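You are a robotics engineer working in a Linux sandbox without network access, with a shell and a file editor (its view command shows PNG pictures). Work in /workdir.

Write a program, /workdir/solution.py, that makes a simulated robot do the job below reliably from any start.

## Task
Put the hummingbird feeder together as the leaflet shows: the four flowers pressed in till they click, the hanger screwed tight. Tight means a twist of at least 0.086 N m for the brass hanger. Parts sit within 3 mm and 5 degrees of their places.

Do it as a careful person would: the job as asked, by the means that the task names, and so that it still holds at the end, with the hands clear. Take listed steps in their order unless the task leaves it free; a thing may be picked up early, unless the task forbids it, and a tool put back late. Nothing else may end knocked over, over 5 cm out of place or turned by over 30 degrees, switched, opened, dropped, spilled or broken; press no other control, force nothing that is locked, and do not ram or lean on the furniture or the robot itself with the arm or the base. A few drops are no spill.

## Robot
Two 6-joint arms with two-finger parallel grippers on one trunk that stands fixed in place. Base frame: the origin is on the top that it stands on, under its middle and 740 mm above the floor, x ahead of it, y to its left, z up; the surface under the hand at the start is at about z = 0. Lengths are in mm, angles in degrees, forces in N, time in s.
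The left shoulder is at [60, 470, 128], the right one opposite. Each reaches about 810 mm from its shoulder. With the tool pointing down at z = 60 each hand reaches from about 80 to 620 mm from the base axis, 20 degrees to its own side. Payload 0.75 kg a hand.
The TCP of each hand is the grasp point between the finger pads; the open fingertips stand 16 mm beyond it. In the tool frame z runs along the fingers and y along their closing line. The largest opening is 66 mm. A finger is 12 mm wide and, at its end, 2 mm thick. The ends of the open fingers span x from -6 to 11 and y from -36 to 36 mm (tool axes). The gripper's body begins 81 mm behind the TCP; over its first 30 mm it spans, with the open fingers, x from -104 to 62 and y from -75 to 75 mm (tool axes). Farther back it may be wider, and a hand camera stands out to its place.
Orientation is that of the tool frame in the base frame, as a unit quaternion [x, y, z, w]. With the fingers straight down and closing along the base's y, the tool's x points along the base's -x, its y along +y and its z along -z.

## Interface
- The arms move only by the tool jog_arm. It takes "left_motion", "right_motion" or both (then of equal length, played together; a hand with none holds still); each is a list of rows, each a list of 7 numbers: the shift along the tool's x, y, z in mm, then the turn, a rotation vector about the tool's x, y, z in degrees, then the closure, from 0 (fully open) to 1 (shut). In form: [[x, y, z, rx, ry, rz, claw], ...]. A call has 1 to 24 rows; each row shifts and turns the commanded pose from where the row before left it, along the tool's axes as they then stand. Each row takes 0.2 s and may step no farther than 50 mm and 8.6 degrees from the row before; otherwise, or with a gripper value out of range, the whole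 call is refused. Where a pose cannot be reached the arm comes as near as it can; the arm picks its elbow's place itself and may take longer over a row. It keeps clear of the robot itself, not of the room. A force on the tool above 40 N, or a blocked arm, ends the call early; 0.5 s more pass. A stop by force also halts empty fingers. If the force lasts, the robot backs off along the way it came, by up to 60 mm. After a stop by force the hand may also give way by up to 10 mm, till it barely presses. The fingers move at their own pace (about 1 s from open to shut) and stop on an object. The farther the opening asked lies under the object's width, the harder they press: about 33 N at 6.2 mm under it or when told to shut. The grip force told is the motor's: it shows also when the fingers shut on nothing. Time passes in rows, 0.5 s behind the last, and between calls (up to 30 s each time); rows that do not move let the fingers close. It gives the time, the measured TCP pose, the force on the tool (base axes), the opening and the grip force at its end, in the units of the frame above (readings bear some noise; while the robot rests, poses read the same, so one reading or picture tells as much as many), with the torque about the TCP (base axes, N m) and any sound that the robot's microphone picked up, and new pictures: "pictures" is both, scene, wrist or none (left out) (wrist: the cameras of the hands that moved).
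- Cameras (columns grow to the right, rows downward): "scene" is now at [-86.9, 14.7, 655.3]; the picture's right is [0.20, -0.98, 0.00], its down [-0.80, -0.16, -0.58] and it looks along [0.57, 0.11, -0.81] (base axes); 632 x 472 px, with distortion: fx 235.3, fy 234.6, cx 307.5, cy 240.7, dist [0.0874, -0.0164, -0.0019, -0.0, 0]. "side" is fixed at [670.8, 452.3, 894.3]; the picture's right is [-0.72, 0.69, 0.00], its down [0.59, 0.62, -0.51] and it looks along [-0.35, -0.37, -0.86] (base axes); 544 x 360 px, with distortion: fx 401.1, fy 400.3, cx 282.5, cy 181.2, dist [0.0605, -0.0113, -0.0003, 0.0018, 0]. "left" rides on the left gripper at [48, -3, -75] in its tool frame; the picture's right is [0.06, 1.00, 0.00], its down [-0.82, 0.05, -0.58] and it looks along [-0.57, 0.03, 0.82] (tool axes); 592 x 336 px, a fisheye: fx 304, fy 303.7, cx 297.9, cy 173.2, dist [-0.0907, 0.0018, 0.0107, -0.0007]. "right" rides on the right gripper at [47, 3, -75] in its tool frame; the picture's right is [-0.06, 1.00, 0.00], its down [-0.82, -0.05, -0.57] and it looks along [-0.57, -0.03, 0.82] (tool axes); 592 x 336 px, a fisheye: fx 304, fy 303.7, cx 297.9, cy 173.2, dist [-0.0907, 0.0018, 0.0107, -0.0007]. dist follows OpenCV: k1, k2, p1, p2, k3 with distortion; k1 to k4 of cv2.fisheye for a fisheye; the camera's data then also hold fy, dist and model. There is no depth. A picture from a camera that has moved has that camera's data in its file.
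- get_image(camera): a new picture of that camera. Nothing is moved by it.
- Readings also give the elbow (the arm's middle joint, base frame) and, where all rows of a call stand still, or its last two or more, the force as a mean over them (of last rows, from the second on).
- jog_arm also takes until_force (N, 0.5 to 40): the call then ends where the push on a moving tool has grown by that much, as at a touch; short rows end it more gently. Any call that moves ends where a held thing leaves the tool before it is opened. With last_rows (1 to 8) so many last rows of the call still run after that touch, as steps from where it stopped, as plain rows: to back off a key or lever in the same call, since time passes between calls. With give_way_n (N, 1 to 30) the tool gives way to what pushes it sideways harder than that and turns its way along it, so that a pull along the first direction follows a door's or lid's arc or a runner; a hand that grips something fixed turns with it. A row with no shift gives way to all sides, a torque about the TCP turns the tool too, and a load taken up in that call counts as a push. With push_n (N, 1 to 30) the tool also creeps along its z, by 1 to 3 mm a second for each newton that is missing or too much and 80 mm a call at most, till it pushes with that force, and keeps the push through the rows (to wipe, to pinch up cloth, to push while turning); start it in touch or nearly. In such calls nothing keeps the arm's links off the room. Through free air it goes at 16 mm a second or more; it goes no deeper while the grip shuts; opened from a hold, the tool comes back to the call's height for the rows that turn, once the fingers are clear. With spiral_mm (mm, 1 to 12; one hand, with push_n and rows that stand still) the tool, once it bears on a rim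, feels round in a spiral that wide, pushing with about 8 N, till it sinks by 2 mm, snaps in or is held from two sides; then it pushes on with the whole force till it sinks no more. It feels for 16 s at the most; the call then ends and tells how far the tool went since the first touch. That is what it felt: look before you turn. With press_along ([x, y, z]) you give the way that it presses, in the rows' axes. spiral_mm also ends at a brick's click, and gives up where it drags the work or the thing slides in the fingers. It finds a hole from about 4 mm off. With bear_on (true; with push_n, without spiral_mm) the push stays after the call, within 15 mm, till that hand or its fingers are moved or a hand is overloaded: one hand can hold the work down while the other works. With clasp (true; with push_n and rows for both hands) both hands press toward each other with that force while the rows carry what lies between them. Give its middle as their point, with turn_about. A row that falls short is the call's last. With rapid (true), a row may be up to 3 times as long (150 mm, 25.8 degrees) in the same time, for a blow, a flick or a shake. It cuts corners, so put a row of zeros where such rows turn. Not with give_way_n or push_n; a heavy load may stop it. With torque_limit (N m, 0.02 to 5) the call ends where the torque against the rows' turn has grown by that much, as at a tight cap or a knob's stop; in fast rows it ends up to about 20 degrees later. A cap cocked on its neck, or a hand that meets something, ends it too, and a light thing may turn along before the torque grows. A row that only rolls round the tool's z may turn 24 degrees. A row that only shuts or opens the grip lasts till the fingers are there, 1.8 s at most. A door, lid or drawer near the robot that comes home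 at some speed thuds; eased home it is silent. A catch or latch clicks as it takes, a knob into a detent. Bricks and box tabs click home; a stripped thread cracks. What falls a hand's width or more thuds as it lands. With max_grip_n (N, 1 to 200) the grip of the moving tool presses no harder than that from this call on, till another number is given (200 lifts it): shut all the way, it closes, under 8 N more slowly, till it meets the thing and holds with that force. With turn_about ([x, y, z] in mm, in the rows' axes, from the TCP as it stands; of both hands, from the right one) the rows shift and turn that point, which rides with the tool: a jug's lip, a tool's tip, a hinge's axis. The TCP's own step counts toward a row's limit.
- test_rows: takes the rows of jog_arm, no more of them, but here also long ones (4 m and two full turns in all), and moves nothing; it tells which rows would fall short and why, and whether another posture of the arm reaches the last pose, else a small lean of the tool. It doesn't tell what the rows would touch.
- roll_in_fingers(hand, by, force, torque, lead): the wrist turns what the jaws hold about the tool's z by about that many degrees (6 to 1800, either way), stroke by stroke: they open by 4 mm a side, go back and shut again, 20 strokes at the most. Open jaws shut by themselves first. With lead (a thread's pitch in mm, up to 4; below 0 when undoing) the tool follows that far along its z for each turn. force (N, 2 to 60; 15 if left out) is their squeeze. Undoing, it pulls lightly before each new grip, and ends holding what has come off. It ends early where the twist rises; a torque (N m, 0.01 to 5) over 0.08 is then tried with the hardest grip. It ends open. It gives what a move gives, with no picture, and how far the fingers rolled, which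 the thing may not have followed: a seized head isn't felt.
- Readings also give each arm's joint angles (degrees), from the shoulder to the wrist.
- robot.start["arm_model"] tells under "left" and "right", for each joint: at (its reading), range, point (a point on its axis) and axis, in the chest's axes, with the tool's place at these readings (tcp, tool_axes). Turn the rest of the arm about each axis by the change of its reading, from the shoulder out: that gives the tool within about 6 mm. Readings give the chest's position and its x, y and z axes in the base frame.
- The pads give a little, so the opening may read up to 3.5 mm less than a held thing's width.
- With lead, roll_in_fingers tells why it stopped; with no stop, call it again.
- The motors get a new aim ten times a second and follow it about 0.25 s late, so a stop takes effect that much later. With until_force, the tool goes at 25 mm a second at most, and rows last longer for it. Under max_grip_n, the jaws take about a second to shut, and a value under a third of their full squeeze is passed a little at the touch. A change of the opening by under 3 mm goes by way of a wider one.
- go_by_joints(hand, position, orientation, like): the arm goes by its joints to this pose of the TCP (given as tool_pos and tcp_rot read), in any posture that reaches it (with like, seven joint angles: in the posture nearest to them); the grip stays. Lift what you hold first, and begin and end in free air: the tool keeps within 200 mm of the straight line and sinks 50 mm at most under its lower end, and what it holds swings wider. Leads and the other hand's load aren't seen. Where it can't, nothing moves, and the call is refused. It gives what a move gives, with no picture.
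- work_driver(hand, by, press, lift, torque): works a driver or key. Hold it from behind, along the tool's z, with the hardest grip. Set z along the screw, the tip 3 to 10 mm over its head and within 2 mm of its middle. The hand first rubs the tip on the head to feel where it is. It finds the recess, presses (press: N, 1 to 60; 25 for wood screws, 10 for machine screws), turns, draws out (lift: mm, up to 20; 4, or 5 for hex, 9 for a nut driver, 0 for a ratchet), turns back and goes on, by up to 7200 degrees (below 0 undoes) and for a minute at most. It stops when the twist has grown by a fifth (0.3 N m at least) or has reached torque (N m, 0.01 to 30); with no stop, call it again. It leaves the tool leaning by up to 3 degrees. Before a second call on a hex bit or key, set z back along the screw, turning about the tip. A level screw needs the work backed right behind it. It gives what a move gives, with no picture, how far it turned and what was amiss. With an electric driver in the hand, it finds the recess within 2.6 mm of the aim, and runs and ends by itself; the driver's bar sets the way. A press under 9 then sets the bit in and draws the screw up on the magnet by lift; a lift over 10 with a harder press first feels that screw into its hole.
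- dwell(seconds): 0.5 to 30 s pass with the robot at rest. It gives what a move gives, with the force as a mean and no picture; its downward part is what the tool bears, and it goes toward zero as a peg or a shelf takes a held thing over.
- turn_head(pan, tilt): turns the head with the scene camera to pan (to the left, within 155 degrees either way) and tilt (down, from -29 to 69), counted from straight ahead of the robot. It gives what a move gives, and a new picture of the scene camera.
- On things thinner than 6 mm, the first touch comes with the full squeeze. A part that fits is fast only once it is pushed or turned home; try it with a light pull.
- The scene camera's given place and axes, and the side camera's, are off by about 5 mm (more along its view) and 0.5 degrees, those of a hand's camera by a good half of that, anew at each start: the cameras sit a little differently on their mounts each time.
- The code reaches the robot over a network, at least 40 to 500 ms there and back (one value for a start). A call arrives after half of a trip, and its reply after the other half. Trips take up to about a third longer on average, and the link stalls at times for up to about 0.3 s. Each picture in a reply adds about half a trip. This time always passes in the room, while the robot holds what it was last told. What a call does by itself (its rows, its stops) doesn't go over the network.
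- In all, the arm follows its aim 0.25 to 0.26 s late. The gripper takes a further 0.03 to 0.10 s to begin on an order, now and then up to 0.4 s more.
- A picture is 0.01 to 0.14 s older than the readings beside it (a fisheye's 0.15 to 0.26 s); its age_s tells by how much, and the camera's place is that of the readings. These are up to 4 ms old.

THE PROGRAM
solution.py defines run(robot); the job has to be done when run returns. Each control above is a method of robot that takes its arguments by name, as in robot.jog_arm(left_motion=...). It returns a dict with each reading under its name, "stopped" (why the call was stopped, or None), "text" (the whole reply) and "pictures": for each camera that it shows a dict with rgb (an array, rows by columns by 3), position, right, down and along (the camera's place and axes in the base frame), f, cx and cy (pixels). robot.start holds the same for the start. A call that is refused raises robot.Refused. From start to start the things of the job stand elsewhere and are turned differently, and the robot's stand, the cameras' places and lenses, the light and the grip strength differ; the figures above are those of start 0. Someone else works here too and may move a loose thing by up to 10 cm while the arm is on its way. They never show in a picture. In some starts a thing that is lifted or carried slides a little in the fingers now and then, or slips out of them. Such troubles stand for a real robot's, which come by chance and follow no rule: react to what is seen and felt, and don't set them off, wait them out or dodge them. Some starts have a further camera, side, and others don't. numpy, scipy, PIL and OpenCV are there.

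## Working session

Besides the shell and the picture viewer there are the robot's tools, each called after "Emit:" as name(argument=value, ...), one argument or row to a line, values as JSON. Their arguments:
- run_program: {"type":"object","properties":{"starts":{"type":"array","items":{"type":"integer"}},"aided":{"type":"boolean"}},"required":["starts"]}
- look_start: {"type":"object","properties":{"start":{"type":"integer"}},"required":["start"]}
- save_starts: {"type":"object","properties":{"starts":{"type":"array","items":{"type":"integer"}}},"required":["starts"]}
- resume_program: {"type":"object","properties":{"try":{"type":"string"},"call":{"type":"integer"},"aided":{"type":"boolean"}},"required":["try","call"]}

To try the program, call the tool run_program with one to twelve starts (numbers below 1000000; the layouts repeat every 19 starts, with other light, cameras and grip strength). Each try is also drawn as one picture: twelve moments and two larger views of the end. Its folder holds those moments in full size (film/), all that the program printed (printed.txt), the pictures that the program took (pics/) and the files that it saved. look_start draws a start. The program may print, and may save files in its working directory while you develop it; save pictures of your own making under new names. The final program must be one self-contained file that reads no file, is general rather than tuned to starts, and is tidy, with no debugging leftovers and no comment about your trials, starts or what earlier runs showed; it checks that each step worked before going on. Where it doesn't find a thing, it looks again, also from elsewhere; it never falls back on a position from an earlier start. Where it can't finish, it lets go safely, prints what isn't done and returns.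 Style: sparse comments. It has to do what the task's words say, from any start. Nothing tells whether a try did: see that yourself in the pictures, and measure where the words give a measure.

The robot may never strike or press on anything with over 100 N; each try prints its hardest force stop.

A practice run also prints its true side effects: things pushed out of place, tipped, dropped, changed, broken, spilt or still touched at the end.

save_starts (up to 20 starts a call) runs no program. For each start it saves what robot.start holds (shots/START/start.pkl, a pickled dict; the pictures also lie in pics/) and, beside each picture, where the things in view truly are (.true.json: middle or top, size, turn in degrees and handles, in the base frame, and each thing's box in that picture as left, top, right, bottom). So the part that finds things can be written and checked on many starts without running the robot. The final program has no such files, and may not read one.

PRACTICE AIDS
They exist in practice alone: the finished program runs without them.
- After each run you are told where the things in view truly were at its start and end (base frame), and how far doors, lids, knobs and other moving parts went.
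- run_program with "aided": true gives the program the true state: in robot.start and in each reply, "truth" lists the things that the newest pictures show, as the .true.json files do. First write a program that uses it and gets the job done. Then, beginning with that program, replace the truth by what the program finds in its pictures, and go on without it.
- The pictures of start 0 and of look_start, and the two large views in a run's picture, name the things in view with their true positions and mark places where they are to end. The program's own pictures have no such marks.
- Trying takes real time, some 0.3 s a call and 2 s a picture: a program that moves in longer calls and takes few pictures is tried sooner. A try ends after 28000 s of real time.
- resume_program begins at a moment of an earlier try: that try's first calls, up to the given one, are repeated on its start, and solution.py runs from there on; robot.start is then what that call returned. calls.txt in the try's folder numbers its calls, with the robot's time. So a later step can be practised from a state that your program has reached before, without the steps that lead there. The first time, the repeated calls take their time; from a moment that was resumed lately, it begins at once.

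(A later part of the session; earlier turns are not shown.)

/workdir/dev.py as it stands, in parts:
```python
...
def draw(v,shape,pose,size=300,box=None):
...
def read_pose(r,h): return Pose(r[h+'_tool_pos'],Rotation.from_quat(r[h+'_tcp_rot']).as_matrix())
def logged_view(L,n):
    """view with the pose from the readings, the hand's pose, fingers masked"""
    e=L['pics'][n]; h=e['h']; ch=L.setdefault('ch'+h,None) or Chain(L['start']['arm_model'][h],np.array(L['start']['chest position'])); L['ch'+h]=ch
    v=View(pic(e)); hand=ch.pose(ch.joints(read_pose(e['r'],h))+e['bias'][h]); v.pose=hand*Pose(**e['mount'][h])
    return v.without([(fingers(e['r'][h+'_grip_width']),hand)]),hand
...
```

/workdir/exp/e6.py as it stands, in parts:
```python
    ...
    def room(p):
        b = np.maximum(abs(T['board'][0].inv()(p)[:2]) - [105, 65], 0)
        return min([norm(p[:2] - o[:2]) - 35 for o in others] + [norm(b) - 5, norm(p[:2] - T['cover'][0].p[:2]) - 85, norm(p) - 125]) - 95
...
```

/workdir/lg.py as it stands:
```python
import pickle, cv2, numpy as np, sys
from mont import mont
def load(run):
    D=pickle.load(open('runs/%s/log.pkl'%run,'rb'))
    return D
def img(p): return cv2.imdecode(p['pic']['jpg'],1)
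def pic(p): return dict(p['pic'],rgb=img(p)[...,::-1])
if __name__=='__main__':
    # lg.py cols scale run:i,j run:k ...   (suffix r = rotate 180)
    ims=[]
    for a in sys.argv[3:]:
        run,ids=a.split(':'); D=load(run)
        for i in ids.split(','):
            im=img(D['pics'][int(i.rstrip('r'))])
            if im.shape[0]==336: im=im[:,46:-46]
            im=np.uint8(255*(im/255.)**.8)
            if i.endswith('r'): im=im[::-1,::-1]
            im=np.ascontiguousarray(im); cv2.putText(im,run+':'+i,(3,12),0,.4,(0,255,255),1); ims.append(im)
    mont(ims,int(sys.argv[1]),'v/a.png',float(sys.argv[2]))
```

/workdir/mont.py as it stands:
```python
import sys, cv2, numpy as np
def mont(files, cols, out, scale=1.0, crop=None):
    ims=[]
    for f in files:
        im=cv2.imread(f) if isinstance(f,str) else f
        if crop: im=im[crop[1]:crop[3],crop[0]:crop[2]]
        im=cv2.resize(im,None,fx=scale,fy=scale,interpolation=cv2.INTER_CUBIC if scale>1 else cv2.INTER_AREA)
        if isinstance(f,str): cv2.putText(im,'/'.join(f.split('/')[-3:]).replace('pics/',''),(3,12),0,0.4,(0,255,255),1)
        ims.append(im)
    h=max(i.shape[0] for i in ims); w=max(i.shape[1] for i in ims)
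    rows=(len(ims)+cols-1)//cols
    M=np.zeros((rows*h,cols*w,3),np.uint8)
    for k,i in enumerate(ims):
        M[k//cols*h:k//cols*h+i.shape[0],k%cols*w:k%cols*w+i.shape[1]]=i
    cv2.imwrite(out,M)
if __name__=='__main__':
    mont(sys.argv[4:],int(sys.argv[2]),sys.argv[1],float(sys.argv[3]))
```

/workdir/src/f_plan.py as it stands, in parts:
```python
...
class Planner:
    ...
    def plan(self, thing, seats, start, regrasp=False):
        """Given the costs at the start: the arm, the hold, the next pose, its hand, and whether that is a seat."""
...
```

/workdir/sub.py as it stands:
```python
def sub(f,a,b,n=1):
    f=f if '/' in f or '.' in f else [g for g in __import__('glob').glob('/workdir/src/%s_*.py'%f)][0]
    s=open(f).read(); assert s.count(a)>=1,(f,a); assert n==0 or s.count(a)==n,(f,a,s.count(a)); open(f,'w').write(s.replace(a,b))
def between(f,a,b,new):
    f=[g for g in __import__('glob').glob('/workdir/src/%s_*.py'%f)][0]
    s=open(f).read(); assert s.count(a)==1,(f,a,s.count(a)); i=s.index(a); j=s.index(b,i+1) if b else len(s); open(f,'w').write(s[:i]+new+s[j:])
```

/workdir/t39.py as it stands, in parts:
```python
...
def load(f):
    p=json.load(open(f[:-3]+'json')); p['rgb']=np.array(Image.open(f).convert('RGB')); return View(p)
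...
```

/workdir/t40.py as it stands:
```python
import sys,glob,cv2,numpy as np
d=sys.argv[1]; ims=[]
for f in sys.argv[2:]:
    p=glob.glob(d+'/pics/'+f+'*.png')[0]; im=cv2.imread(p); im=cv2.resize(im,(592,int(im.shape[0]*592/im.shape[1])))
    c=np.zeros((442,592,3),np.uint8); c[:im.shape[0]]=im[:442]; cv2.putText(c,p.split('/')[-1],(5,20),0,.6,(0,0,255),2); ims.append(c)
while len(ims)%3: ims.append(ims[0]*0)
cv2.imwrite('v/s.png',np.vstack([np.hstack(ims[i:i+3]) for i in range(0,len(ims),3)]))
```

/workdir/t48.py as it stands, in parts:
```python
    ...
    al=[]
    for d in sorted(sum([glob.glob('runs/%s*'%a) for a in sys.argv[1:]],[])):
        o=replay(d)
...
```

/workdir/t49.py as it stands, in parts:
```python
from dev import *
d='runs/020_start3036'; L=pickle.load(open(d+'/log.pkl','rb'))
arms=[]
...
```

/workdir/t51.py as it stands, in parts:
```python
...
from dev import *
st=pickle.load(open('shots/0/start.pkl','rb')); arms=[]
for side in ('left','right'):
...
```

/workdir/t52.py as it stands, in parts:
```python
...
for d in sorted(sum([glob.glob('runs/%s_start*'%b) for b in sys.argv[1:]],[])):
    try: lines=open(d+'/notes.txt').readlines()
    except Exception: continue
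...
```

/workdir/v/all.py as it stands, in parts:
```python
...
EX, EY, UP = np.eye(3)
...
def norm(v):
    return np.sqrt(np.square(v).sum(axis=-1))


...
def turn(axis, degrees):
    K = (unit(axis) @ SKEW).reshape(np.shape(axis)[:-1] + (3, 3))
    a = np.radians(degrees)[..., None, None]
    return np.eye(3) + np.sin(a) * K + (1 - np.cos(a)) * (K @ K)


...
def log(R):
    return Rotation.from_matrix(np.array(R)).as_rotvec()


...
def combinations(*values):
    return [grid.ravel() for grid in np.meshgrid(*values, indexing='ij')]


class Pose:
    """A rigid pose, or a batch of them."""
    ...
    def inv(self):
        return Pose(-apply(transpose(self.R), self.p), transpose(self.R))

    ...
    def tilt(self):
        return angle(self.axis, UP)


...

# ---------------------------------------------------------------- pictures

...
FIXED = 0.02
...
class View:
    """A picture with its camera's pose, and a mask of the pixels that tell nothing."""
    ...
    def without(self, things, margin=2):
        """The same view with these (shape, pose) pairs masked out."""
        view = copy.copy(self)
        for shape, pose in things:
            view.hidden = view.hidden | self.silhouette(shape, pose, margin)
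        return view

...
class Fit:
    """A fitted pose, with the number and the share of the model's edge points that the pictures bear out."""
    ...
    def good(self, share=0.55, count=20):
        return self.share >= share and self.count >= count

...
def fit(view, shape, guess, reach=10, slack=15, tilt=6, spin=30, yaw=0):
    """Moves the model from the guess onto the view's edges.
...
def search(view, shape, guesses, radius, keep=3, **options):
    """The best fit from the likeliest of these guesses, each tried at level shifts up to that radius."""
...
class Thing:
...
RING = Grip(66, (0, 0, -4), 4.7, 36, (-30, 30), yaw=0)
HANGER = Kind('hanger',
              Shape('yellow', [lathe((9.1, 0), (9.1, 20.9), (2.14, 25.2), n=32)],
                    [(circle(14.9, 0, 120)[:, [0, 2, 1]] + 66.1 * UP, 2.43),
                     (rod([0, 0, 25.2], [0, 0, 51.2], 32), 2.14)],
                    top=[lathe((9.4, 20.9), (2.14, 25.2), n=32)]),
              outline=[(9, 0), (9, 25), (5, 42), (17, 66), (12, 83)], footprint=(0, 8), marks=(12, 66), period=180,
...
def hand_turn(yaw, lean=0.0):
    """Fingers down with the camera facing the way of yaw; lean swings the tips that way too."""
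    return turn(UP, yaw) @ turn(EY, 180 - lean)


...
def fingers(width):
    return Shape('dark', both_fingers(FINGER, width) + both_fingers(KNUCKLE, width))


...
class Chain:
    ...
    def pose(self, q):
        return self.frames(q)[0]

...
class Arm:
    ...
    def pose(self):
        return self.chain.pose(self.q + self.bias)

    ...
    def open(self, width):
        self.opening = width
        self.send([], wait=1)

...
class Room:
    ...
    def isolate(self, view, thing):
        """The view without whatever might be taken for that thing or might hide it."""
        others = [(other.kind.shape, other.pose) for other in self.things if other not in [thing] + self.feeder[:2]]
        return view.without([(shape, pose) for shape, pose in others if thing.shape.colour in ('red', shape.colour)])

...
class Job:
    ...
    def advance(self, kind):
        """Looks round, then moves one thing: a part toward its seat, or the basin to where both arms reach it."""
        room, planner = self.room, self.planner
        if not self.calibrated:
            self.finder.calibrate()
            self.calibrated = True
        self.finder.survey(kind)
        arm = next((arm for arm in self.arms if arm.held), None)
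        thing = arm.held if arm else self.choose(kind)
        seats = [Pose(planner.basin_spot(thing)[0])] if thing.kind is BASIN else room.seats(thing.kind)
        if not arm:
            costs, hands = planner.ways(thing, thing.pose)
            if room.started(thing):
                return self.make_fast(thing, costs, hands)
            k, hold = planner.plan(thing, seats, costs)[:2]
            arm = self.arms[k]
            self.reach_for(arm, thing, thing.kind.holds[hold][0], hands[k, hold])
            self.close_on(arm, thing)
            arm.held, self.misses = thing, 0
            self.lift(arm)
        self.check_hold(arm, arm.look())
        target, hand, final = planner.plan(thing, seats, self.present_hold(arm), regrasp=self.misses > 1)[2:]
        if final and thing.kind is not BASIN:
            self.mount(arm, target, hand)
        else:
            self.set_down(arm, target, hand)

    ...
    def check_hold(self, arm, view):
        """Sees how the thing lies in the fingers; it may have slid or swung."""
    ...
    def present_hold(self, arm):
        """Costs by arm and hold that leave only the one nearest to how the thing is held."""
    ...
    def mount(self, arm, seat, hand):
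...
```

```bash
cd /workdir && cat > t53.py <<'E'
# dev: in-hand fits of the hanger in a clean run's pictures
from dev import *
d=sys.argv[1]+'/pics/'
def pic_of(name):
    f=glob.glob(d+name+'*.png')[0]; p=json.load(open(f[:-3]+'json')); p['rgb']=cv2.imread(f)[...,::-1]; return p
st=pickle.load(open('shots/0/start.pkl','rb')); told=read_pose(st,'right').inv()*View(st['pictures']['right']).pose
v=View(pic_of('007_right')); v.pose=told; v.hidden[:]=255; v.hidden[:215,90:-90]=v.hidden[:300,200:-200]=0
f=fit(v,fingers(66),Pose(),reach=24,slack=3,tilt=.3,spin=.3); mount=f.pose.inv()*told; print(f.share,mount.p)
ih=Pose([0,0,62],turn(EX,180)); ims=[]
for n in sys.argv[2:]:
    v=View(pic_of(n+'_right')); v.pose=mount; v=v.without([(fingers(4.5),Pose())])
    W=Pose([0,0,200],hand_turn(0)); v.pose=W*v.pose
    f=fit(v,HANGER.shape,W*ih,tilt=10,spin=FIXED); print(n,'%.2f/%d'%(f.share,f.count),(W.inv()*f.pose).p,f.pose.tilt.round(1))
    if f.good(.5,15): ih=W.inv()*f.pose
    im=draw(v,HANGER.shape,f.pose,400,(298,110,150)); cv2.putText(im,n,(3,16),0,.6,(255,255,255),2); ims.append(im)
ims+=[ims[0]*0]*(-len(ims)%4); cv2.imwrite('v/s.png',np.vstack([np.hstack(ims[i:i+4]) for i in range(0,len(ims),4)]))
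E
python t53.py runs/022_start3078 349 352 355 362 365 392 395 398
```

```text
1.0 [ 49.44   3.02 -74.25]
349 0.00/0 [ 0.  0. 62.] 0.0
352 0.00/0 [ 0.  0. 62.] 0.0
355 0.00/0 [ 0.  0. 62.] 0.0
362 0.00/0 [ 0.  0. 62.] 0.0
365 0.00/0 [ 0.  0. 62.] 0.0
392 0.71/32 [ 2.98 -0.46 62.  ] 0.0
395 0.51/23 [ 3.38  0.07 62.  ] 0.0
398 0.77/34 [ 4.04  0.01 62.  ] 0.0
```

View /workdir/v/s.png

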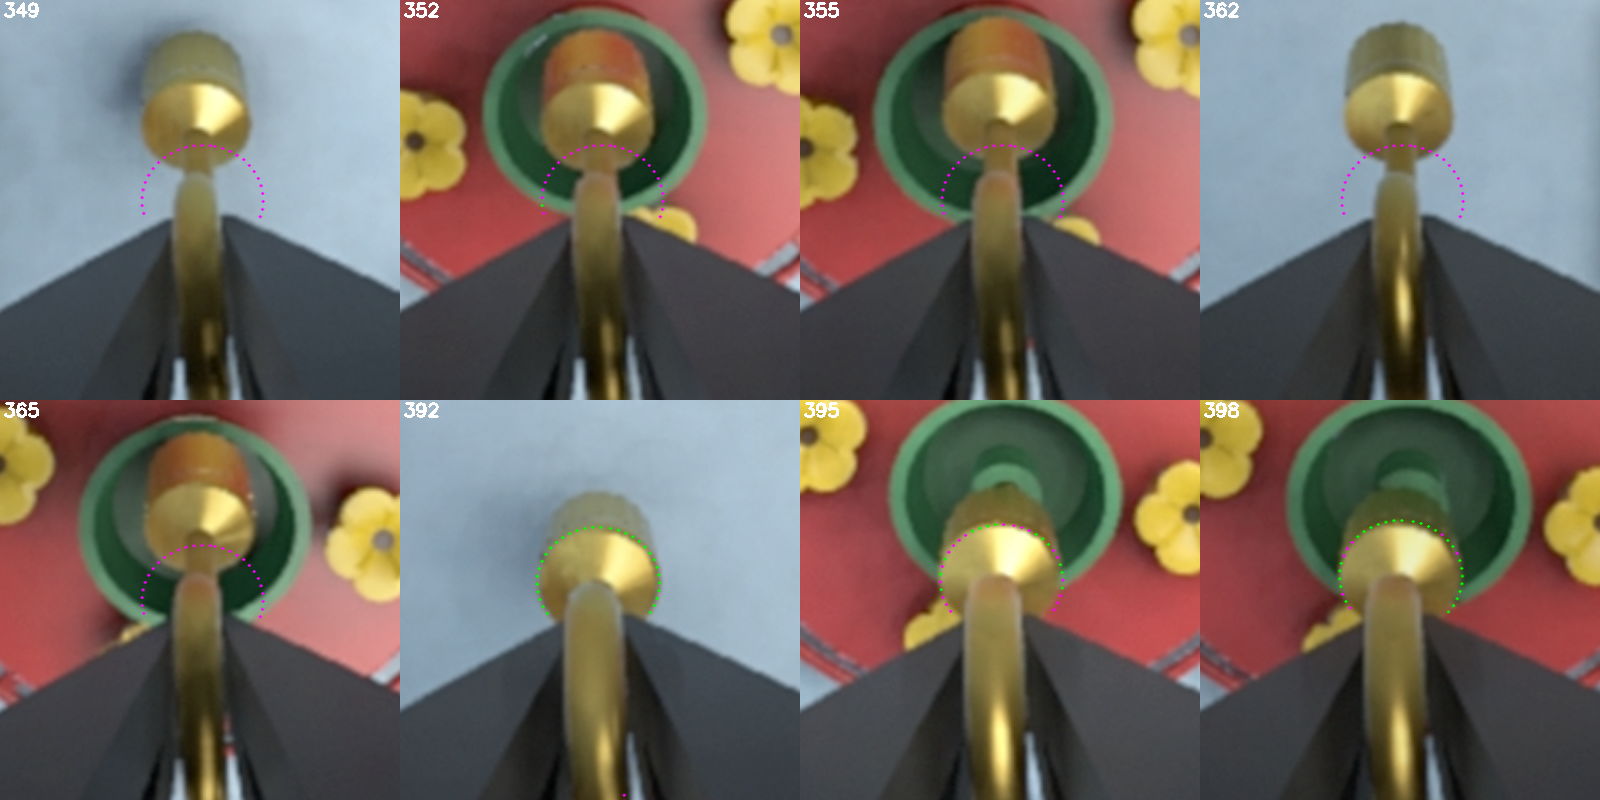

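```bash
cd /workdir && ls runs/022_start3078/pics | grep png | sed -n 12,26p | tr '\n' ' '; python t40.py runs/022_start3078 340_scene 342_right 344_right 346_right 384_right 386_right 388_right 031_ 033_
```

```text
020_right.png 024_left.png 025_right.png 029_scene.png 031_left.png 034_left.png 036_left.png 039_right.png 041_right.png 044_right.png 048_left.png 050_left.png 052_left.png 056_left.png 059_left.png Traceback (most recent call last):
  File "/workdir/t40.py", line 4, in <module>
    p=glob.glob(d+'/pics/'+f+'*.png')[0]; im=cv2.imread(p); im=cv2.resize(im,(592,int(im.shape[0]*592/im.shape[1])))
      ~~~~~~~~~~~~~~~~~~~~~~~~~~~~~~~^^^
IndexError: list index out of range
```

View /workdir/v/s.png

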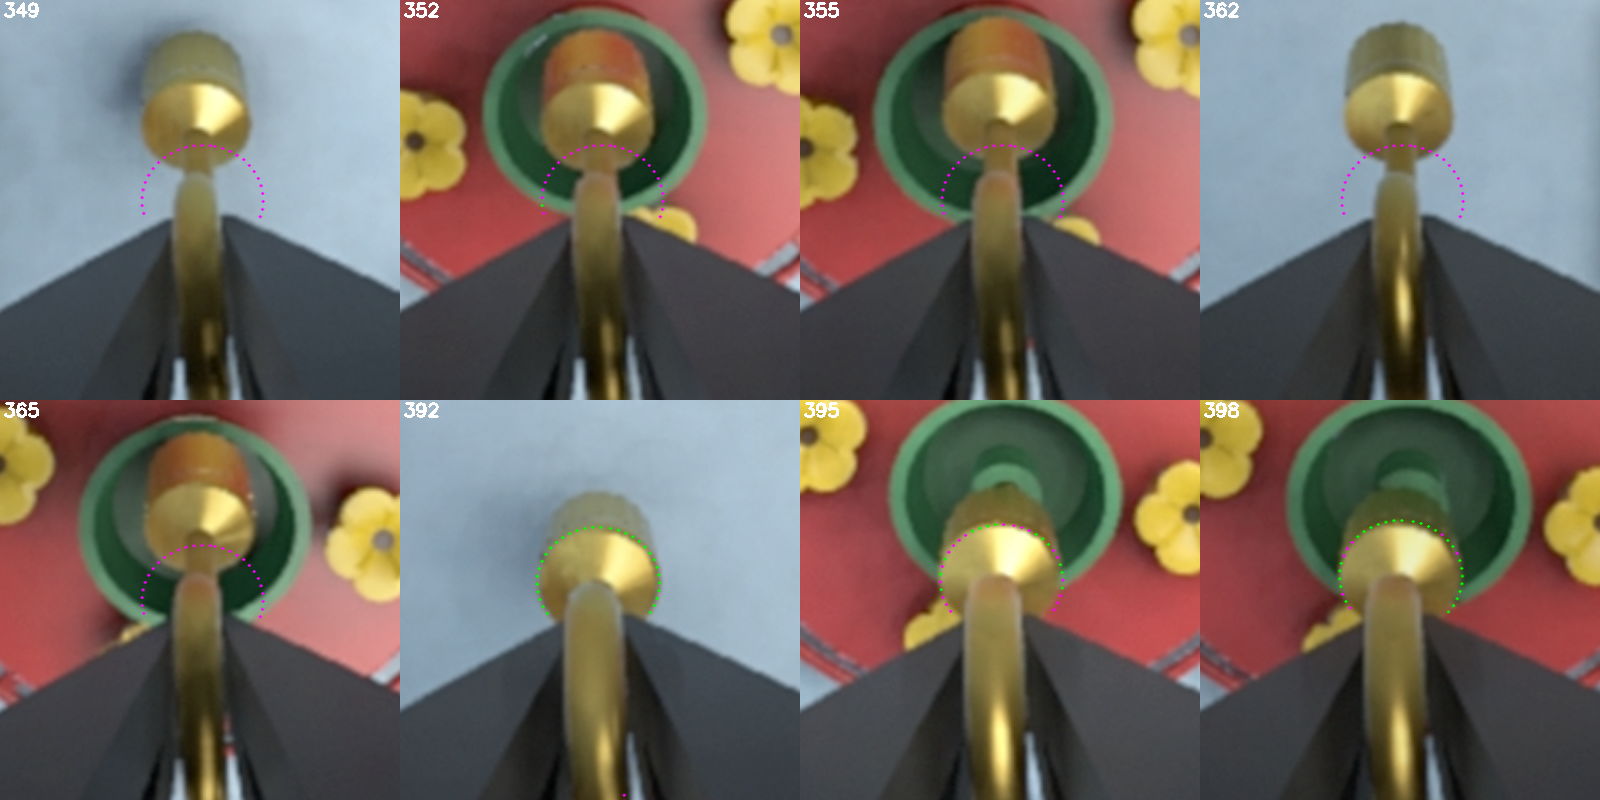

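```bash
cd /workdir && python t40.py runs/022_start3078 340_scene 342_right 344_right 346_right 384_right 386_right 039_ 041_ 044_ && for n in 342 344 346 349 384 386 388 392; do python -c "
import json;d=json.load(open('runs/022_start3078/pics/${n}_right.json'));print($n,d['position'],d['along'])"; done
```

```text
342 [233.1, -197.4, 195.1] [0.3007, 0.5069, -0.8079]
344 [234.2, -191.9, 157.7] [0.2975, 0.5077, -0.8086]
346 [233.5, -192.7, 136.4] [0.3009, 0.5157, -0.8021]
349 [233.2, -192.3, 156.6] [0.2931, 0.5157, -0.8051]
384 [354.6, -113.5, 195.8] [0.439, 0.4043, -0.8024]
386 [351.4, -114.1, 158.8] [0.4437, 0.3846, -0.8095]
388 [350.0, -113.9, 134.5] [0.4389, 0.3862, -0.8113]
392 [352.0, -112.6, 158.0] [0.4479, 0.3972, -0.801]
```

View /workdir/v/s.png

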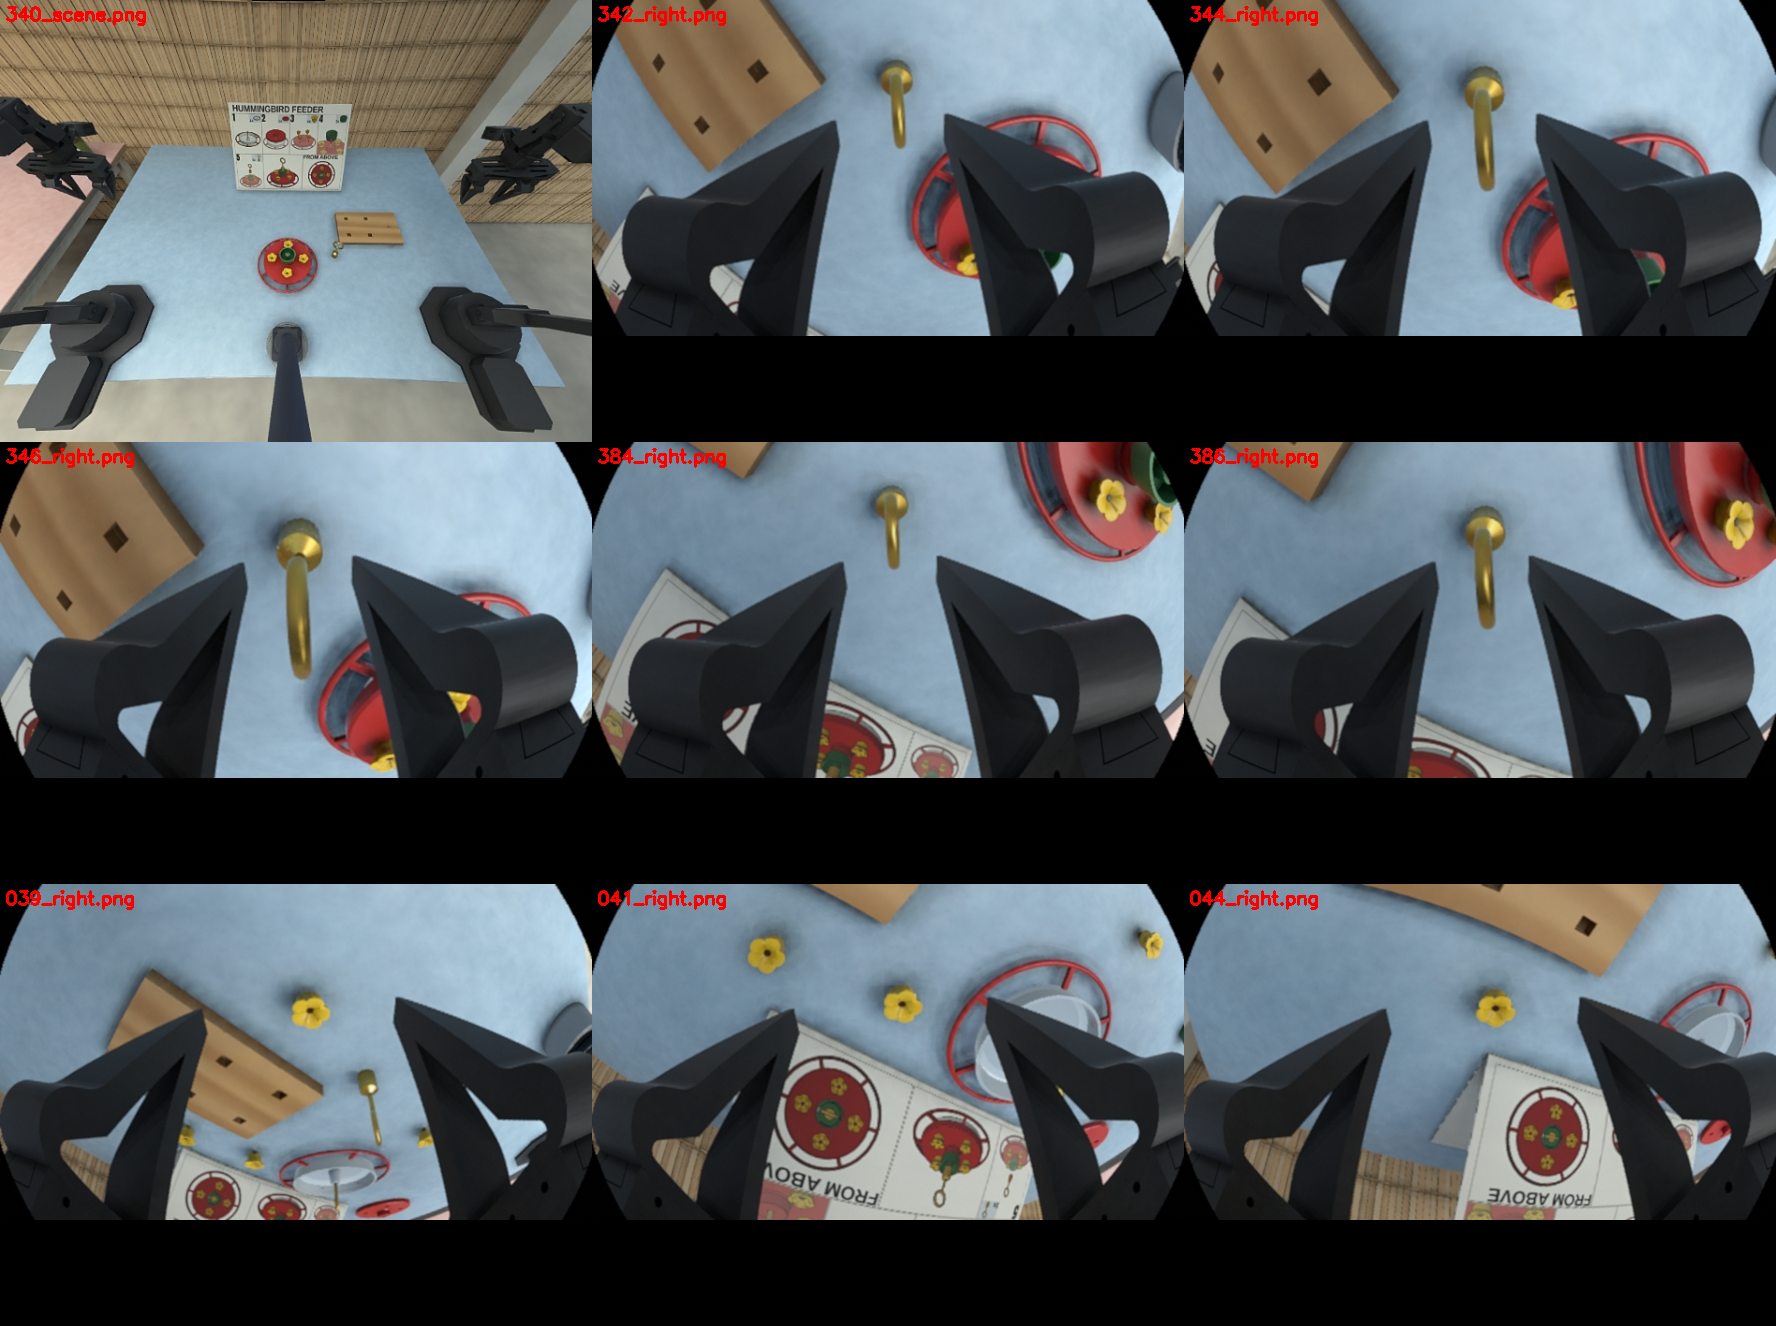

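```bash
cd /workdir && python - <<'E'
from sub import *
between('g',"        view, shape = self.room.isolate(view, thing), thing.kind.shape\n","        if found.good(0.5, 15):\n","""        view, shape, by_ring = self.room.isolate(view, thing), thing.kind.shape, arm.grip is RING
        options = dict(tilt=10, spin=FIXED if by_ring else 10)
        found = fit(view, shape, arm.pose * arm.in_hand, **options)
        if not found.good(0.4 if by_ring else 0.75, 15):
            pinch = Pose(arm.grip.pinch)
            moves = (range(-15, 21, 5), 0) if by_ring else ([0, 7, 14], [0, -15, 15, -35, 35, -60, 60])
            guesses = [arm.pose * pinch * Pose(slide * UP, turn(EY, pivot)) * pinch.inv() * arm.in_hand
                       for slide, pivot in zip(*combinations(*moves))]
            found = max(found, search(view, shape, guesses, 8, keep=8, **options), key=Fit.merit)
""")
E
cat > t54.py <<'E'
# dev: the hold check of the hanger, on clean pictures with a slide and on all logged ring holds
from dev import *
import re,types
def check(v,hand,ih):
    job=Job.__new__(Job); job.room=types.SimpleNamespace(isolate=lambda v,t:v,place=lambda t,p:None)
    a=types.SimpleNamespace(held=Thing(HANGER,hand*ih),holding=True,grip=RING,pose=hand,in_hand=ih); f=job.check_hold(a,v); return f,a.in_hand
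d='runs/022_start3078/pics/'
def pic_of(name):
    f=glob.glob(d+name+'*.png')[0]; p=json.load(open(f[:-3]+'json')); p['rgb']=cv2.imread(f)[...,::-1]; return p
st=pickle.load(open('shots/0/start.pkl','rb')); told=read_pose(st,'right').inv()*View(st['pictures']['right']).pose
v=View(pic_of('007_right')); v.pose=told; v.hidden[:]=255; v.hidden[:215,90:-90]=v.hidden[:300,200:-200]=0
f=fit(v,fingers(66),Pose(),reach=24,slack=3,tilt=.3,spin=.3); mount=f.pose.inv()*told
W=Pose([0,0,200],hand_turn(0)); ims=[]
for n in '349 352 355 362 365 392 395 398'.split():
    v=View(pic_of(n+'_right')); v.pose=mount; v=v.without([(fingers(4.5),Pose())]); v.pose=W*v.pose
    f,ih=check(v,W,Pose([1,0,62],turn(EX,180))); print(n,'%.2f/%d'%(f.share,f.count),ih.p)
    im=draw(v,HANGER.shape,f.pose,400,(298,110,150)); cv2.putText(im,n,(3,16),0,.6,(255,255,255),2); ims.append(im)
cv2.imwrite('v/s.png',np.vstack([np.hstack(ims[i:i+4]) for i in range(0,len(ims),4)]))
N=0; S=[]
for d in sorted(sum([glob.glob('runs/%s*'%a) for a in sys.argv[1:]],[])):
    try: L=pickle.load(open(d+'/log.pkl','rb'))
    except Exception: continue
    ring=False; ih=None
    for l in open(d+'/notes.txt'):
        if 'reach_for' in l: ring='grip66' in l; ih=None
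        m=re.search(r'check_hold -> p(\d+) hanger fit\S+ \S+ \S+ \S+ \S+ (\S+)/(\d+) in hand <(\S+) (\S+) (\S+)',l)
        if m and ring:
            n=int(m[1]); v,hand=logged_view(L,n); own=hand.inv()*Pose(**[f for f in L['pics'][n]['fits'] if f[0]=='hanger'][0][1])
            f,new=check(v,hand,ih or own); N+=1; S.append(f.share)
            if abs(new.p[2]-(ih or own).p[2])>1 or f.share<.5: print(d,n,m[2],m[3],'%.2f/%d'%(f.share,f.count),(ih or own).p,new.p)
            ih=own
print(N,np.percentile(S,[1,5,25,50]))
E
python t54.py 017 019 020 021
```

```text
349 0.79/37 [ 6.45 -0.66 82.  ]
352 0.61/27 [ 7.35 -0.2  77.  ]
355 0.48/24 [ 1.  0. 62.]
362 0.71/35 [ 7.59 -0.18 82.  ]
365 0.64/29 [ 5.12 -0.09 82.  ]
392 0.71/32 [ 2.99 -0.46 62.  ]
395 0.49/22 [ 1.  0. 62.]
398 0.77/34 [ 4.03  0.   62.  ]
runs/017_start193 152 0.50 22 0.48/21 [ 0.14  0.19 59.61] [ 0.14  0.19 59.61]
runs/017_start200 149 0.47 19 0.44/19 [ 0.65  0.13 64.92] [ 0.65  0.13 64.92]
runs/017_start207 126 0.40 17 0.45/22 [ 2.21 -0.3  60.68] [ 2.21 -0.3  60.68]
runs/017_start207 128 0.40 20 0.42/20 [ 2.    0.24 60.68] [ 2.    0.24 60.68]
runs/019_start3015 151 0.37 13 0.61/27 [ 5.41  0.41 64.41] [ 3.35  0.4  54.43]
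runs/019_start3015 157 0.54 19 0.49/18 [ 0.41  0.25 64.48] [ 0.41  0.25 64.48]
runs/019_start3019 143 0.50 20 0.47/19 [ 1.18  0.33 62.19] [ 1.18  0.33 62.19]
runs/019_start3019 144 0.51 19 0.41/17 [ 1.18  0.33 62.19] [ 1.18  0.33 62.19]
runs/019_start3019 154 0.36 18 0.40/17 [ 1.25  0.23 62.8 ] [ 1.25  0.23 62.8 ]
runs/019_start3019 156 0.54 22 0.46/19 [ 1.31 -0.84 62.89] [ 1.31 -0.84 62.89]
runs/019_start3020 123 0.47 22 0.47/22 [ 0.01 -0.15 61.27] [ 0.01 -0.15 61.27]
runs/019_start3024 125 0.49 21 0.53/28 [ 0.94 -0.04 61.69] [ 9.01  0.24 51.68]
runs/019_start3024 127 0.24 8 0.70/33 [ 6.43  0.21 61.09] [ 2.8   0.   56.17]
runs/019_start3024 129 0.21 7 0.74/34 [ 9.07  0.36 61.35] [ 2.74  0.1  56.45]
runs/019_start3024 131 0.00 0 0.73/33 [ 9.82  0.38 61.37] [ 2.79  0.06 56.52]
runs/019_start3024 133 0.19 8 0.84/38 [ 7.69 -0.54 61.81] [ 2.59  0.11 56.9 ]
runs/019_start3024 135 0.39 15 0.72/34 [ 9.22  0.34 61.36] [ 2.71  0.02 56.57]
runs/019_start3024 141 0.42 16 0.66/29 [ 8.77 -0.96 61.04] [ 3.11  0.12 56.23]
runs/019_start3024 143 0.43 16 0.71/32 [ 6.52  0.28 61.78] [ 2.81  0.02 56.8 ]
runs/019_start3024 145 0.45 17 0.79/37 [ 6.8   0.28 61.29] [ 2.92  0.06 56.31]
runs/019_start3024 149 0.50 17 0.45/19 [ 8.37 -1.07 61.53] [ 8.37 -1.07 61.53]
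runs/019_start3024 155 0.29 13 0.41/21 [ 8.25 -0.53 61.64] [ 8.25 -0.53 61.64]
runs/019_start3024 157 0.24 12 0.77/34 [ 8.35 -0.49 61.99] [ 2.81  0.11 56.97]
runs/019_start3024 159 0.25 9 0.77/34 [ 8.5  -0.51 62.27] [ 2.71  0.1  57.34]
runs/019_start3024 161 0.14 6 0.82/37 [ 9.8   0.41 61.63] [ 2.8   0.13 56.64]
runs/019_start3024 163 0.56 20 0.50/25 [ 8.85 -0.62 61.68] [ 8.37  0.39 51.69]
runs/019_start3024 165 0.36 16 0.40/17 [ 6.11  0.43 61.96] [ 6.11  0.43 61.96]
runs/019_start3024 167 0.29 13 0.40/20 [ 8.73 -0.56 60.97] [ 8.73 -0.56 60.97]
runs/019_start3024 169 0.33 15 0.43/22 [ 9.1  -0.48 61.58] [ 9.1  -0.48 61.58]
runs/019_start3024 171 0.32 14 0.80/35 [ 8.8  -0.41 61.7 ] [ 2.84  0.09 56.69]
runs/019_start3024 173 0.26 9 0.45/24 [ 7.4  -0.47 62.46] [ 7.4  -0.47 62.46]
runs/019_start3024 175 0.25 11 0.73/33 [ 8.98  0.69 61.52] [ 2.9   0.12 56.5 ]
runs/019_start3024 177 0.35 12 0.76/34 [ 9.1  -0.49 61.4 ] [ 2.99  0.13 56.39]
runs/019_start3024 179 0.41 16 0.70/31 [ 9.42  0.64 61.95] [ 2.8   0.11 57.04]
runs/019_start3024 185 0.50 17 0.51/20 [ 6.78 -0.75 62.31] [ 4.19  0.08 72.31]
runs/019_start3024 187 0.50 21 0.41/17 [ 6.71  0.6  62.4 ] [ 6.71  0.6  62.4 ]
runs/020_start3029 125 0.46 27 0.48/28 [ 0.87  0.16 60.  ] [ 0.87  0.16 60.  ]
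runs/020_start3032 117 0.58 25 0.47/20 [-1.14  0.05 64.67] [-1.14  0.05 64.67]
runs/020_start3034 125 0.42 18 0.42/20 [-0.76  0.1  60.04] [-0.76  0.1  60.04]
runs/020_start3037 142 0.37 17 0.44/20 [ 2.48 -0.72 61.82] [ 2.48 -0.72 61.82]
runs/020_start3037 144 0.50 25 0.49/24 [ 3.16 -0.1  60.01] [ 3.16 -0.1  60.01]
244 [0.41 0.45 0.58 0.66]
```

View /workdir/v/s.png

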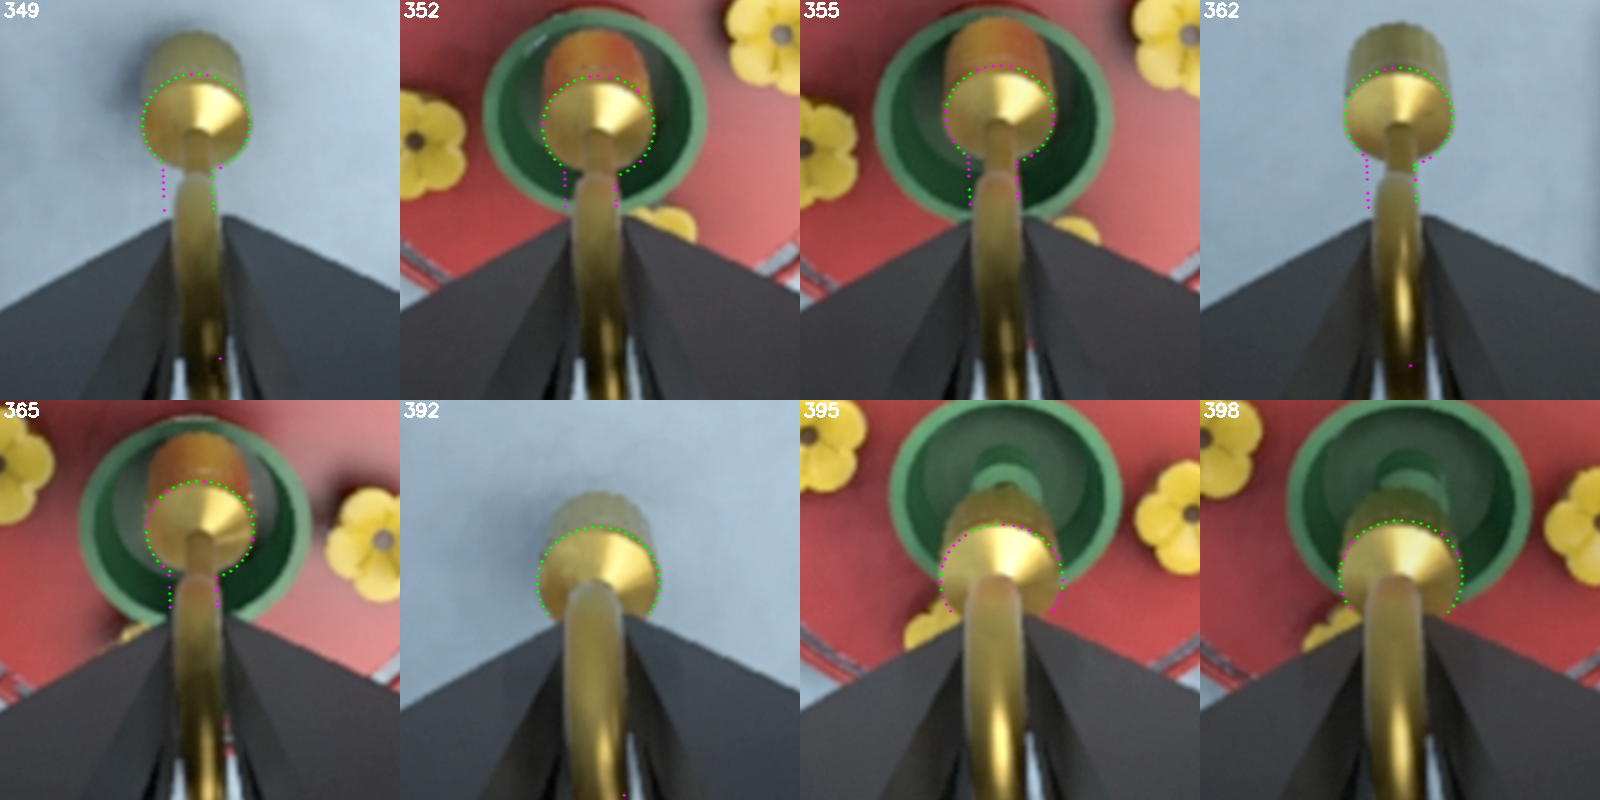

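```bash
cd /workdir && python - <<'E'
from sub import *
sub('g',"if not found.good(0.4 if by_ring else 0.75, 15):","if found.share < (0.25 if by_ring else 0.75) or found.count < 8:")
sub('g',"""        target, hand, final = planner.plan(thing, seats, self.present_hold(arm), regrasp=self.misses > 1)[2:]
""","""        slid = arm.grip is RING and norm(arm.in_hand(RING.height * UP) - RING.pinch) > 10
        target, hand, final = planner.plan(thing, seats, self.present_hold(arm), regrasp=slid or self.misses > 1)[2:]
""")
E
python t54.py 017 019 020 021 | grep -v start3024 | awk '{print}' | tail -22 | cut -c1-120; awk '/ screw /{f=1} f' runs/020_start3037/notes.txt | grep -E "tw |press|open|follow_feeder|line|close_on" | sed -n 14,46p | cut -c1-170
```

```text
362 0.71/35 [ 7.59 -0.18 82.  ]
365 0.64/29 [ 5.12 -0.09 82.  ]
392 0.71/32 [ 2.99 -0.46 62.  ]
395 0.49/22 [ 1.  0. 62.]
398 0.77/34 [ 4.03  0.   62.  ]
runs/017_start193 152 0.50 22 0.48/21 [ 0.14  0.19 59.61] [ 0.14  0.19 59.61]
runs/017_start200 149 0.47 19 0.44/19 [ 0.65  0.13 64.92] [ 0.65  0.13 64.92]
runs/017_start207 126 0.40 17 0.40/19 [ 2.21 -0.3  60.68] [ 2.21 -0.3  60.68]
runs/017_start207 128 0.40 20 0.42/20 [ 2.    0.24 60.68] [ 2.    0.24 60.68]
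runs/019_start3015 151 0.37 13 0.38/15 [ 5.41  0.41 64.41] [ 5.41  0.41 64.41]
runs/019_start3015 157 0.54 19 0.49/18 [ 0.41  0.25 64.48] [ 0.41  0.25 64.48]
runs/019_start3019 143 0.50 20 0.47/19 [ 1.18  0.33 62.19] [ 1.18  0.33 62.19]
runs/019_start3019 144 0.51 19 0.41/17 [ 1.18  0.33 62.19] [ 1.18  0.33 62.19]
runs/019_start3019 154 0.36 18 0.36/18 [ 1.25  0.23 62.8 ] [ 1.25  0.23 62.8 ]
runs/019_start3019 156 0.54 22 0.46/19 [ 1.31 -0.84 62.89] [ 1.31 -0.84 62.89]
runs/019_start3020 123 0.47 22 0.47/22 [ 0.01 -0.15 61.27] [ 0.01 -0.15 61.27]
runs/020_start3029 125 0.46 27 0.48/28 [ 0.87  0.16 60.  ] [ 0.87  0.16 60.  ]
runs/020_start3032 117 0.58 25 0.47/20 [-1.14  0.05 64.67] [-1.14  0.05 64.67]
runs/020_start3034 125 0.42 18 0.42/20 [-0.76  0.1  60.04] [-0.76  0.1  60.04]
runs/020_start3037 142 0.37 17 0.44/20 [ 2.48 -0.72 61.82] [ 2.48 -0.72 61.82]
runs/020_start3037 144 0.50 25 0.49/24 [ 3.16 -0.1  60.01] [ 3.16 -0.1  60.01]
244 [0.3  0.37 0.55 0.64]
[365 494s p148]     tw -0.50 0.08 [221.9   3.1 133.8] F [-0.9  3.1  9.9] 4.90
[366 496s p148]     tw 29.63 0.10 [221.1   3.8 133.7] F [-1.9 -2.3  7.8] 4.90
[367 497s p148]     tw 59.51 0.07 [221.1   4.3 133.5] F [-0.9 -0.2  7.8] 4.90
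[368 499s p148]     tw 89.59 0.10 [221.5   4.4 133.3] F [ 1.6  6.8 11.4] 4.90
[369 500s p148]     tw 119.44 0.10 [221.6   4.5 133.4] F [ 2.1  6.6 11.8] 4.90
[370 502s p148]     tw 149.44 0.09 [222.5   4.4 133.3] F [ 0.3  4.2 10.4] 4.90
[371 503s p148]     tw 149.67 -0.02 [222.3   4.2 133.4] F [-0.2  0.1  0.1] 4.90
[371 503s p148]    press -> right 2 <222.3 4.2 133.4 y98 t179.0> F [-0.2  0.1  0.1] 4
[372 505s p148]    open -> right 50 49.70
[374 508s p149]    follow_feeder -> hanger<224.8 1.2 71.6 y98 t0.0> (true [227.   3. 115.] -81.00 0 (73.00 156.00) err [-2.2 -1.8 -2.9])
[375 509s p149]    line -> right <224.8 1.2 133.6 y-82 t180.0> err [-0.8 -0.2 -0.5 -0.2 -0.3 -0. ] F [3.7 9.4 1.1]
[375 509s p149]    close_on right hanger<224.8 1.2 71.6 y98 t0.0>
[376 510s p149]     open -> right 0 4.80
[377 512s p149]     tw -1.02 0.07 [222.7   0.9 132.9] F [-1.7 -0.7  8.9] 4.80
[378 514s p149]     tw 28.96 0.08 [222.    1.3 132.5] F [ 0.8  3.6 10.3] 4.80
[379 516s p149]     tw 59.11 0.11 [221.9   1.4 132.4] F [-1.4  1.1  7.3] 4.80
[380 517s p149]     tw 88.77 0.13 [222.2   2.1 132.5] F [0.2 4.3 7.8] 4.80
[381 519s p149]     tw 119.00 0.06 [222.5   1.8 132.3] F [ 1.   6.6 10.5] 4.80
[382 520s p149]     tw 148.86 0.07 [223.2   2.  132.2] F [ 1.9  7.8 11.2] 4.80
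[383 522s p149]     tw 149.12 -0.04 [223.1   2.  132.3] F [1.7 5.7 3.9] 4.80
[383 522s p149]    press -> right 2 <223.1 2.0 132.3 y98 t179.2> F [1.7 5.7 3.9] 4
[384 523s p149]    open -> right 50 50.20
[386 526s p150]    follow_feeder -> hanger<225.1 -0.7 70.7 y-81 t0.0> (true [227.   1. 114.] 99.00 0 (73.00 156.00) err [-1.9 -1.7 -2.8])
[387 527s p150]    line -> right <225.1 -0.7 132.7 y-82 t180.0> err [-0.1 -0.9  0.6 -0.2  0.1 -0.1] F [-0.8 -0.5 -3.7]
[387 527s p150]    close_on right hanger<225.1 -0.7 70.7 y-81 t0.0>
[388 529s p150]     open -> right 0 4.70
[389 530s p150]     tw -1.33 0.06 [225.5   0.5 135.8] F [-1.5 -2.3  7. ] 4.70
[390 532s p150]     tw 28.55 0.07 [225.4   0.4 135.7] F [-2.9 -3.8  6.7] 4.70
[391 534s p150]     tw 58.67 0.07 [225.3   0.6 135.7] F [-3.2 -4.9  6.5] 4.70
[392 535s p150]     tw 88.66 0.09 [225.7  -0.3 135.4] F [-2.5 -4.   6.5] 4.70
[393 537s p150]     tw 118.62 0.09 [225.8  -0.7 135.2] F [-1.6 -1.8  5.9] 4.70
[394 538s p150]     tw 148.24 0.10 [226.   -0.7 135.1] F [1.1 4.4 9.5] 4.70
[395 539s p150]     tw 149.62 0.09 [226.   -0.8 135.1] F [0.4 3.7 9.3] 4.70
```

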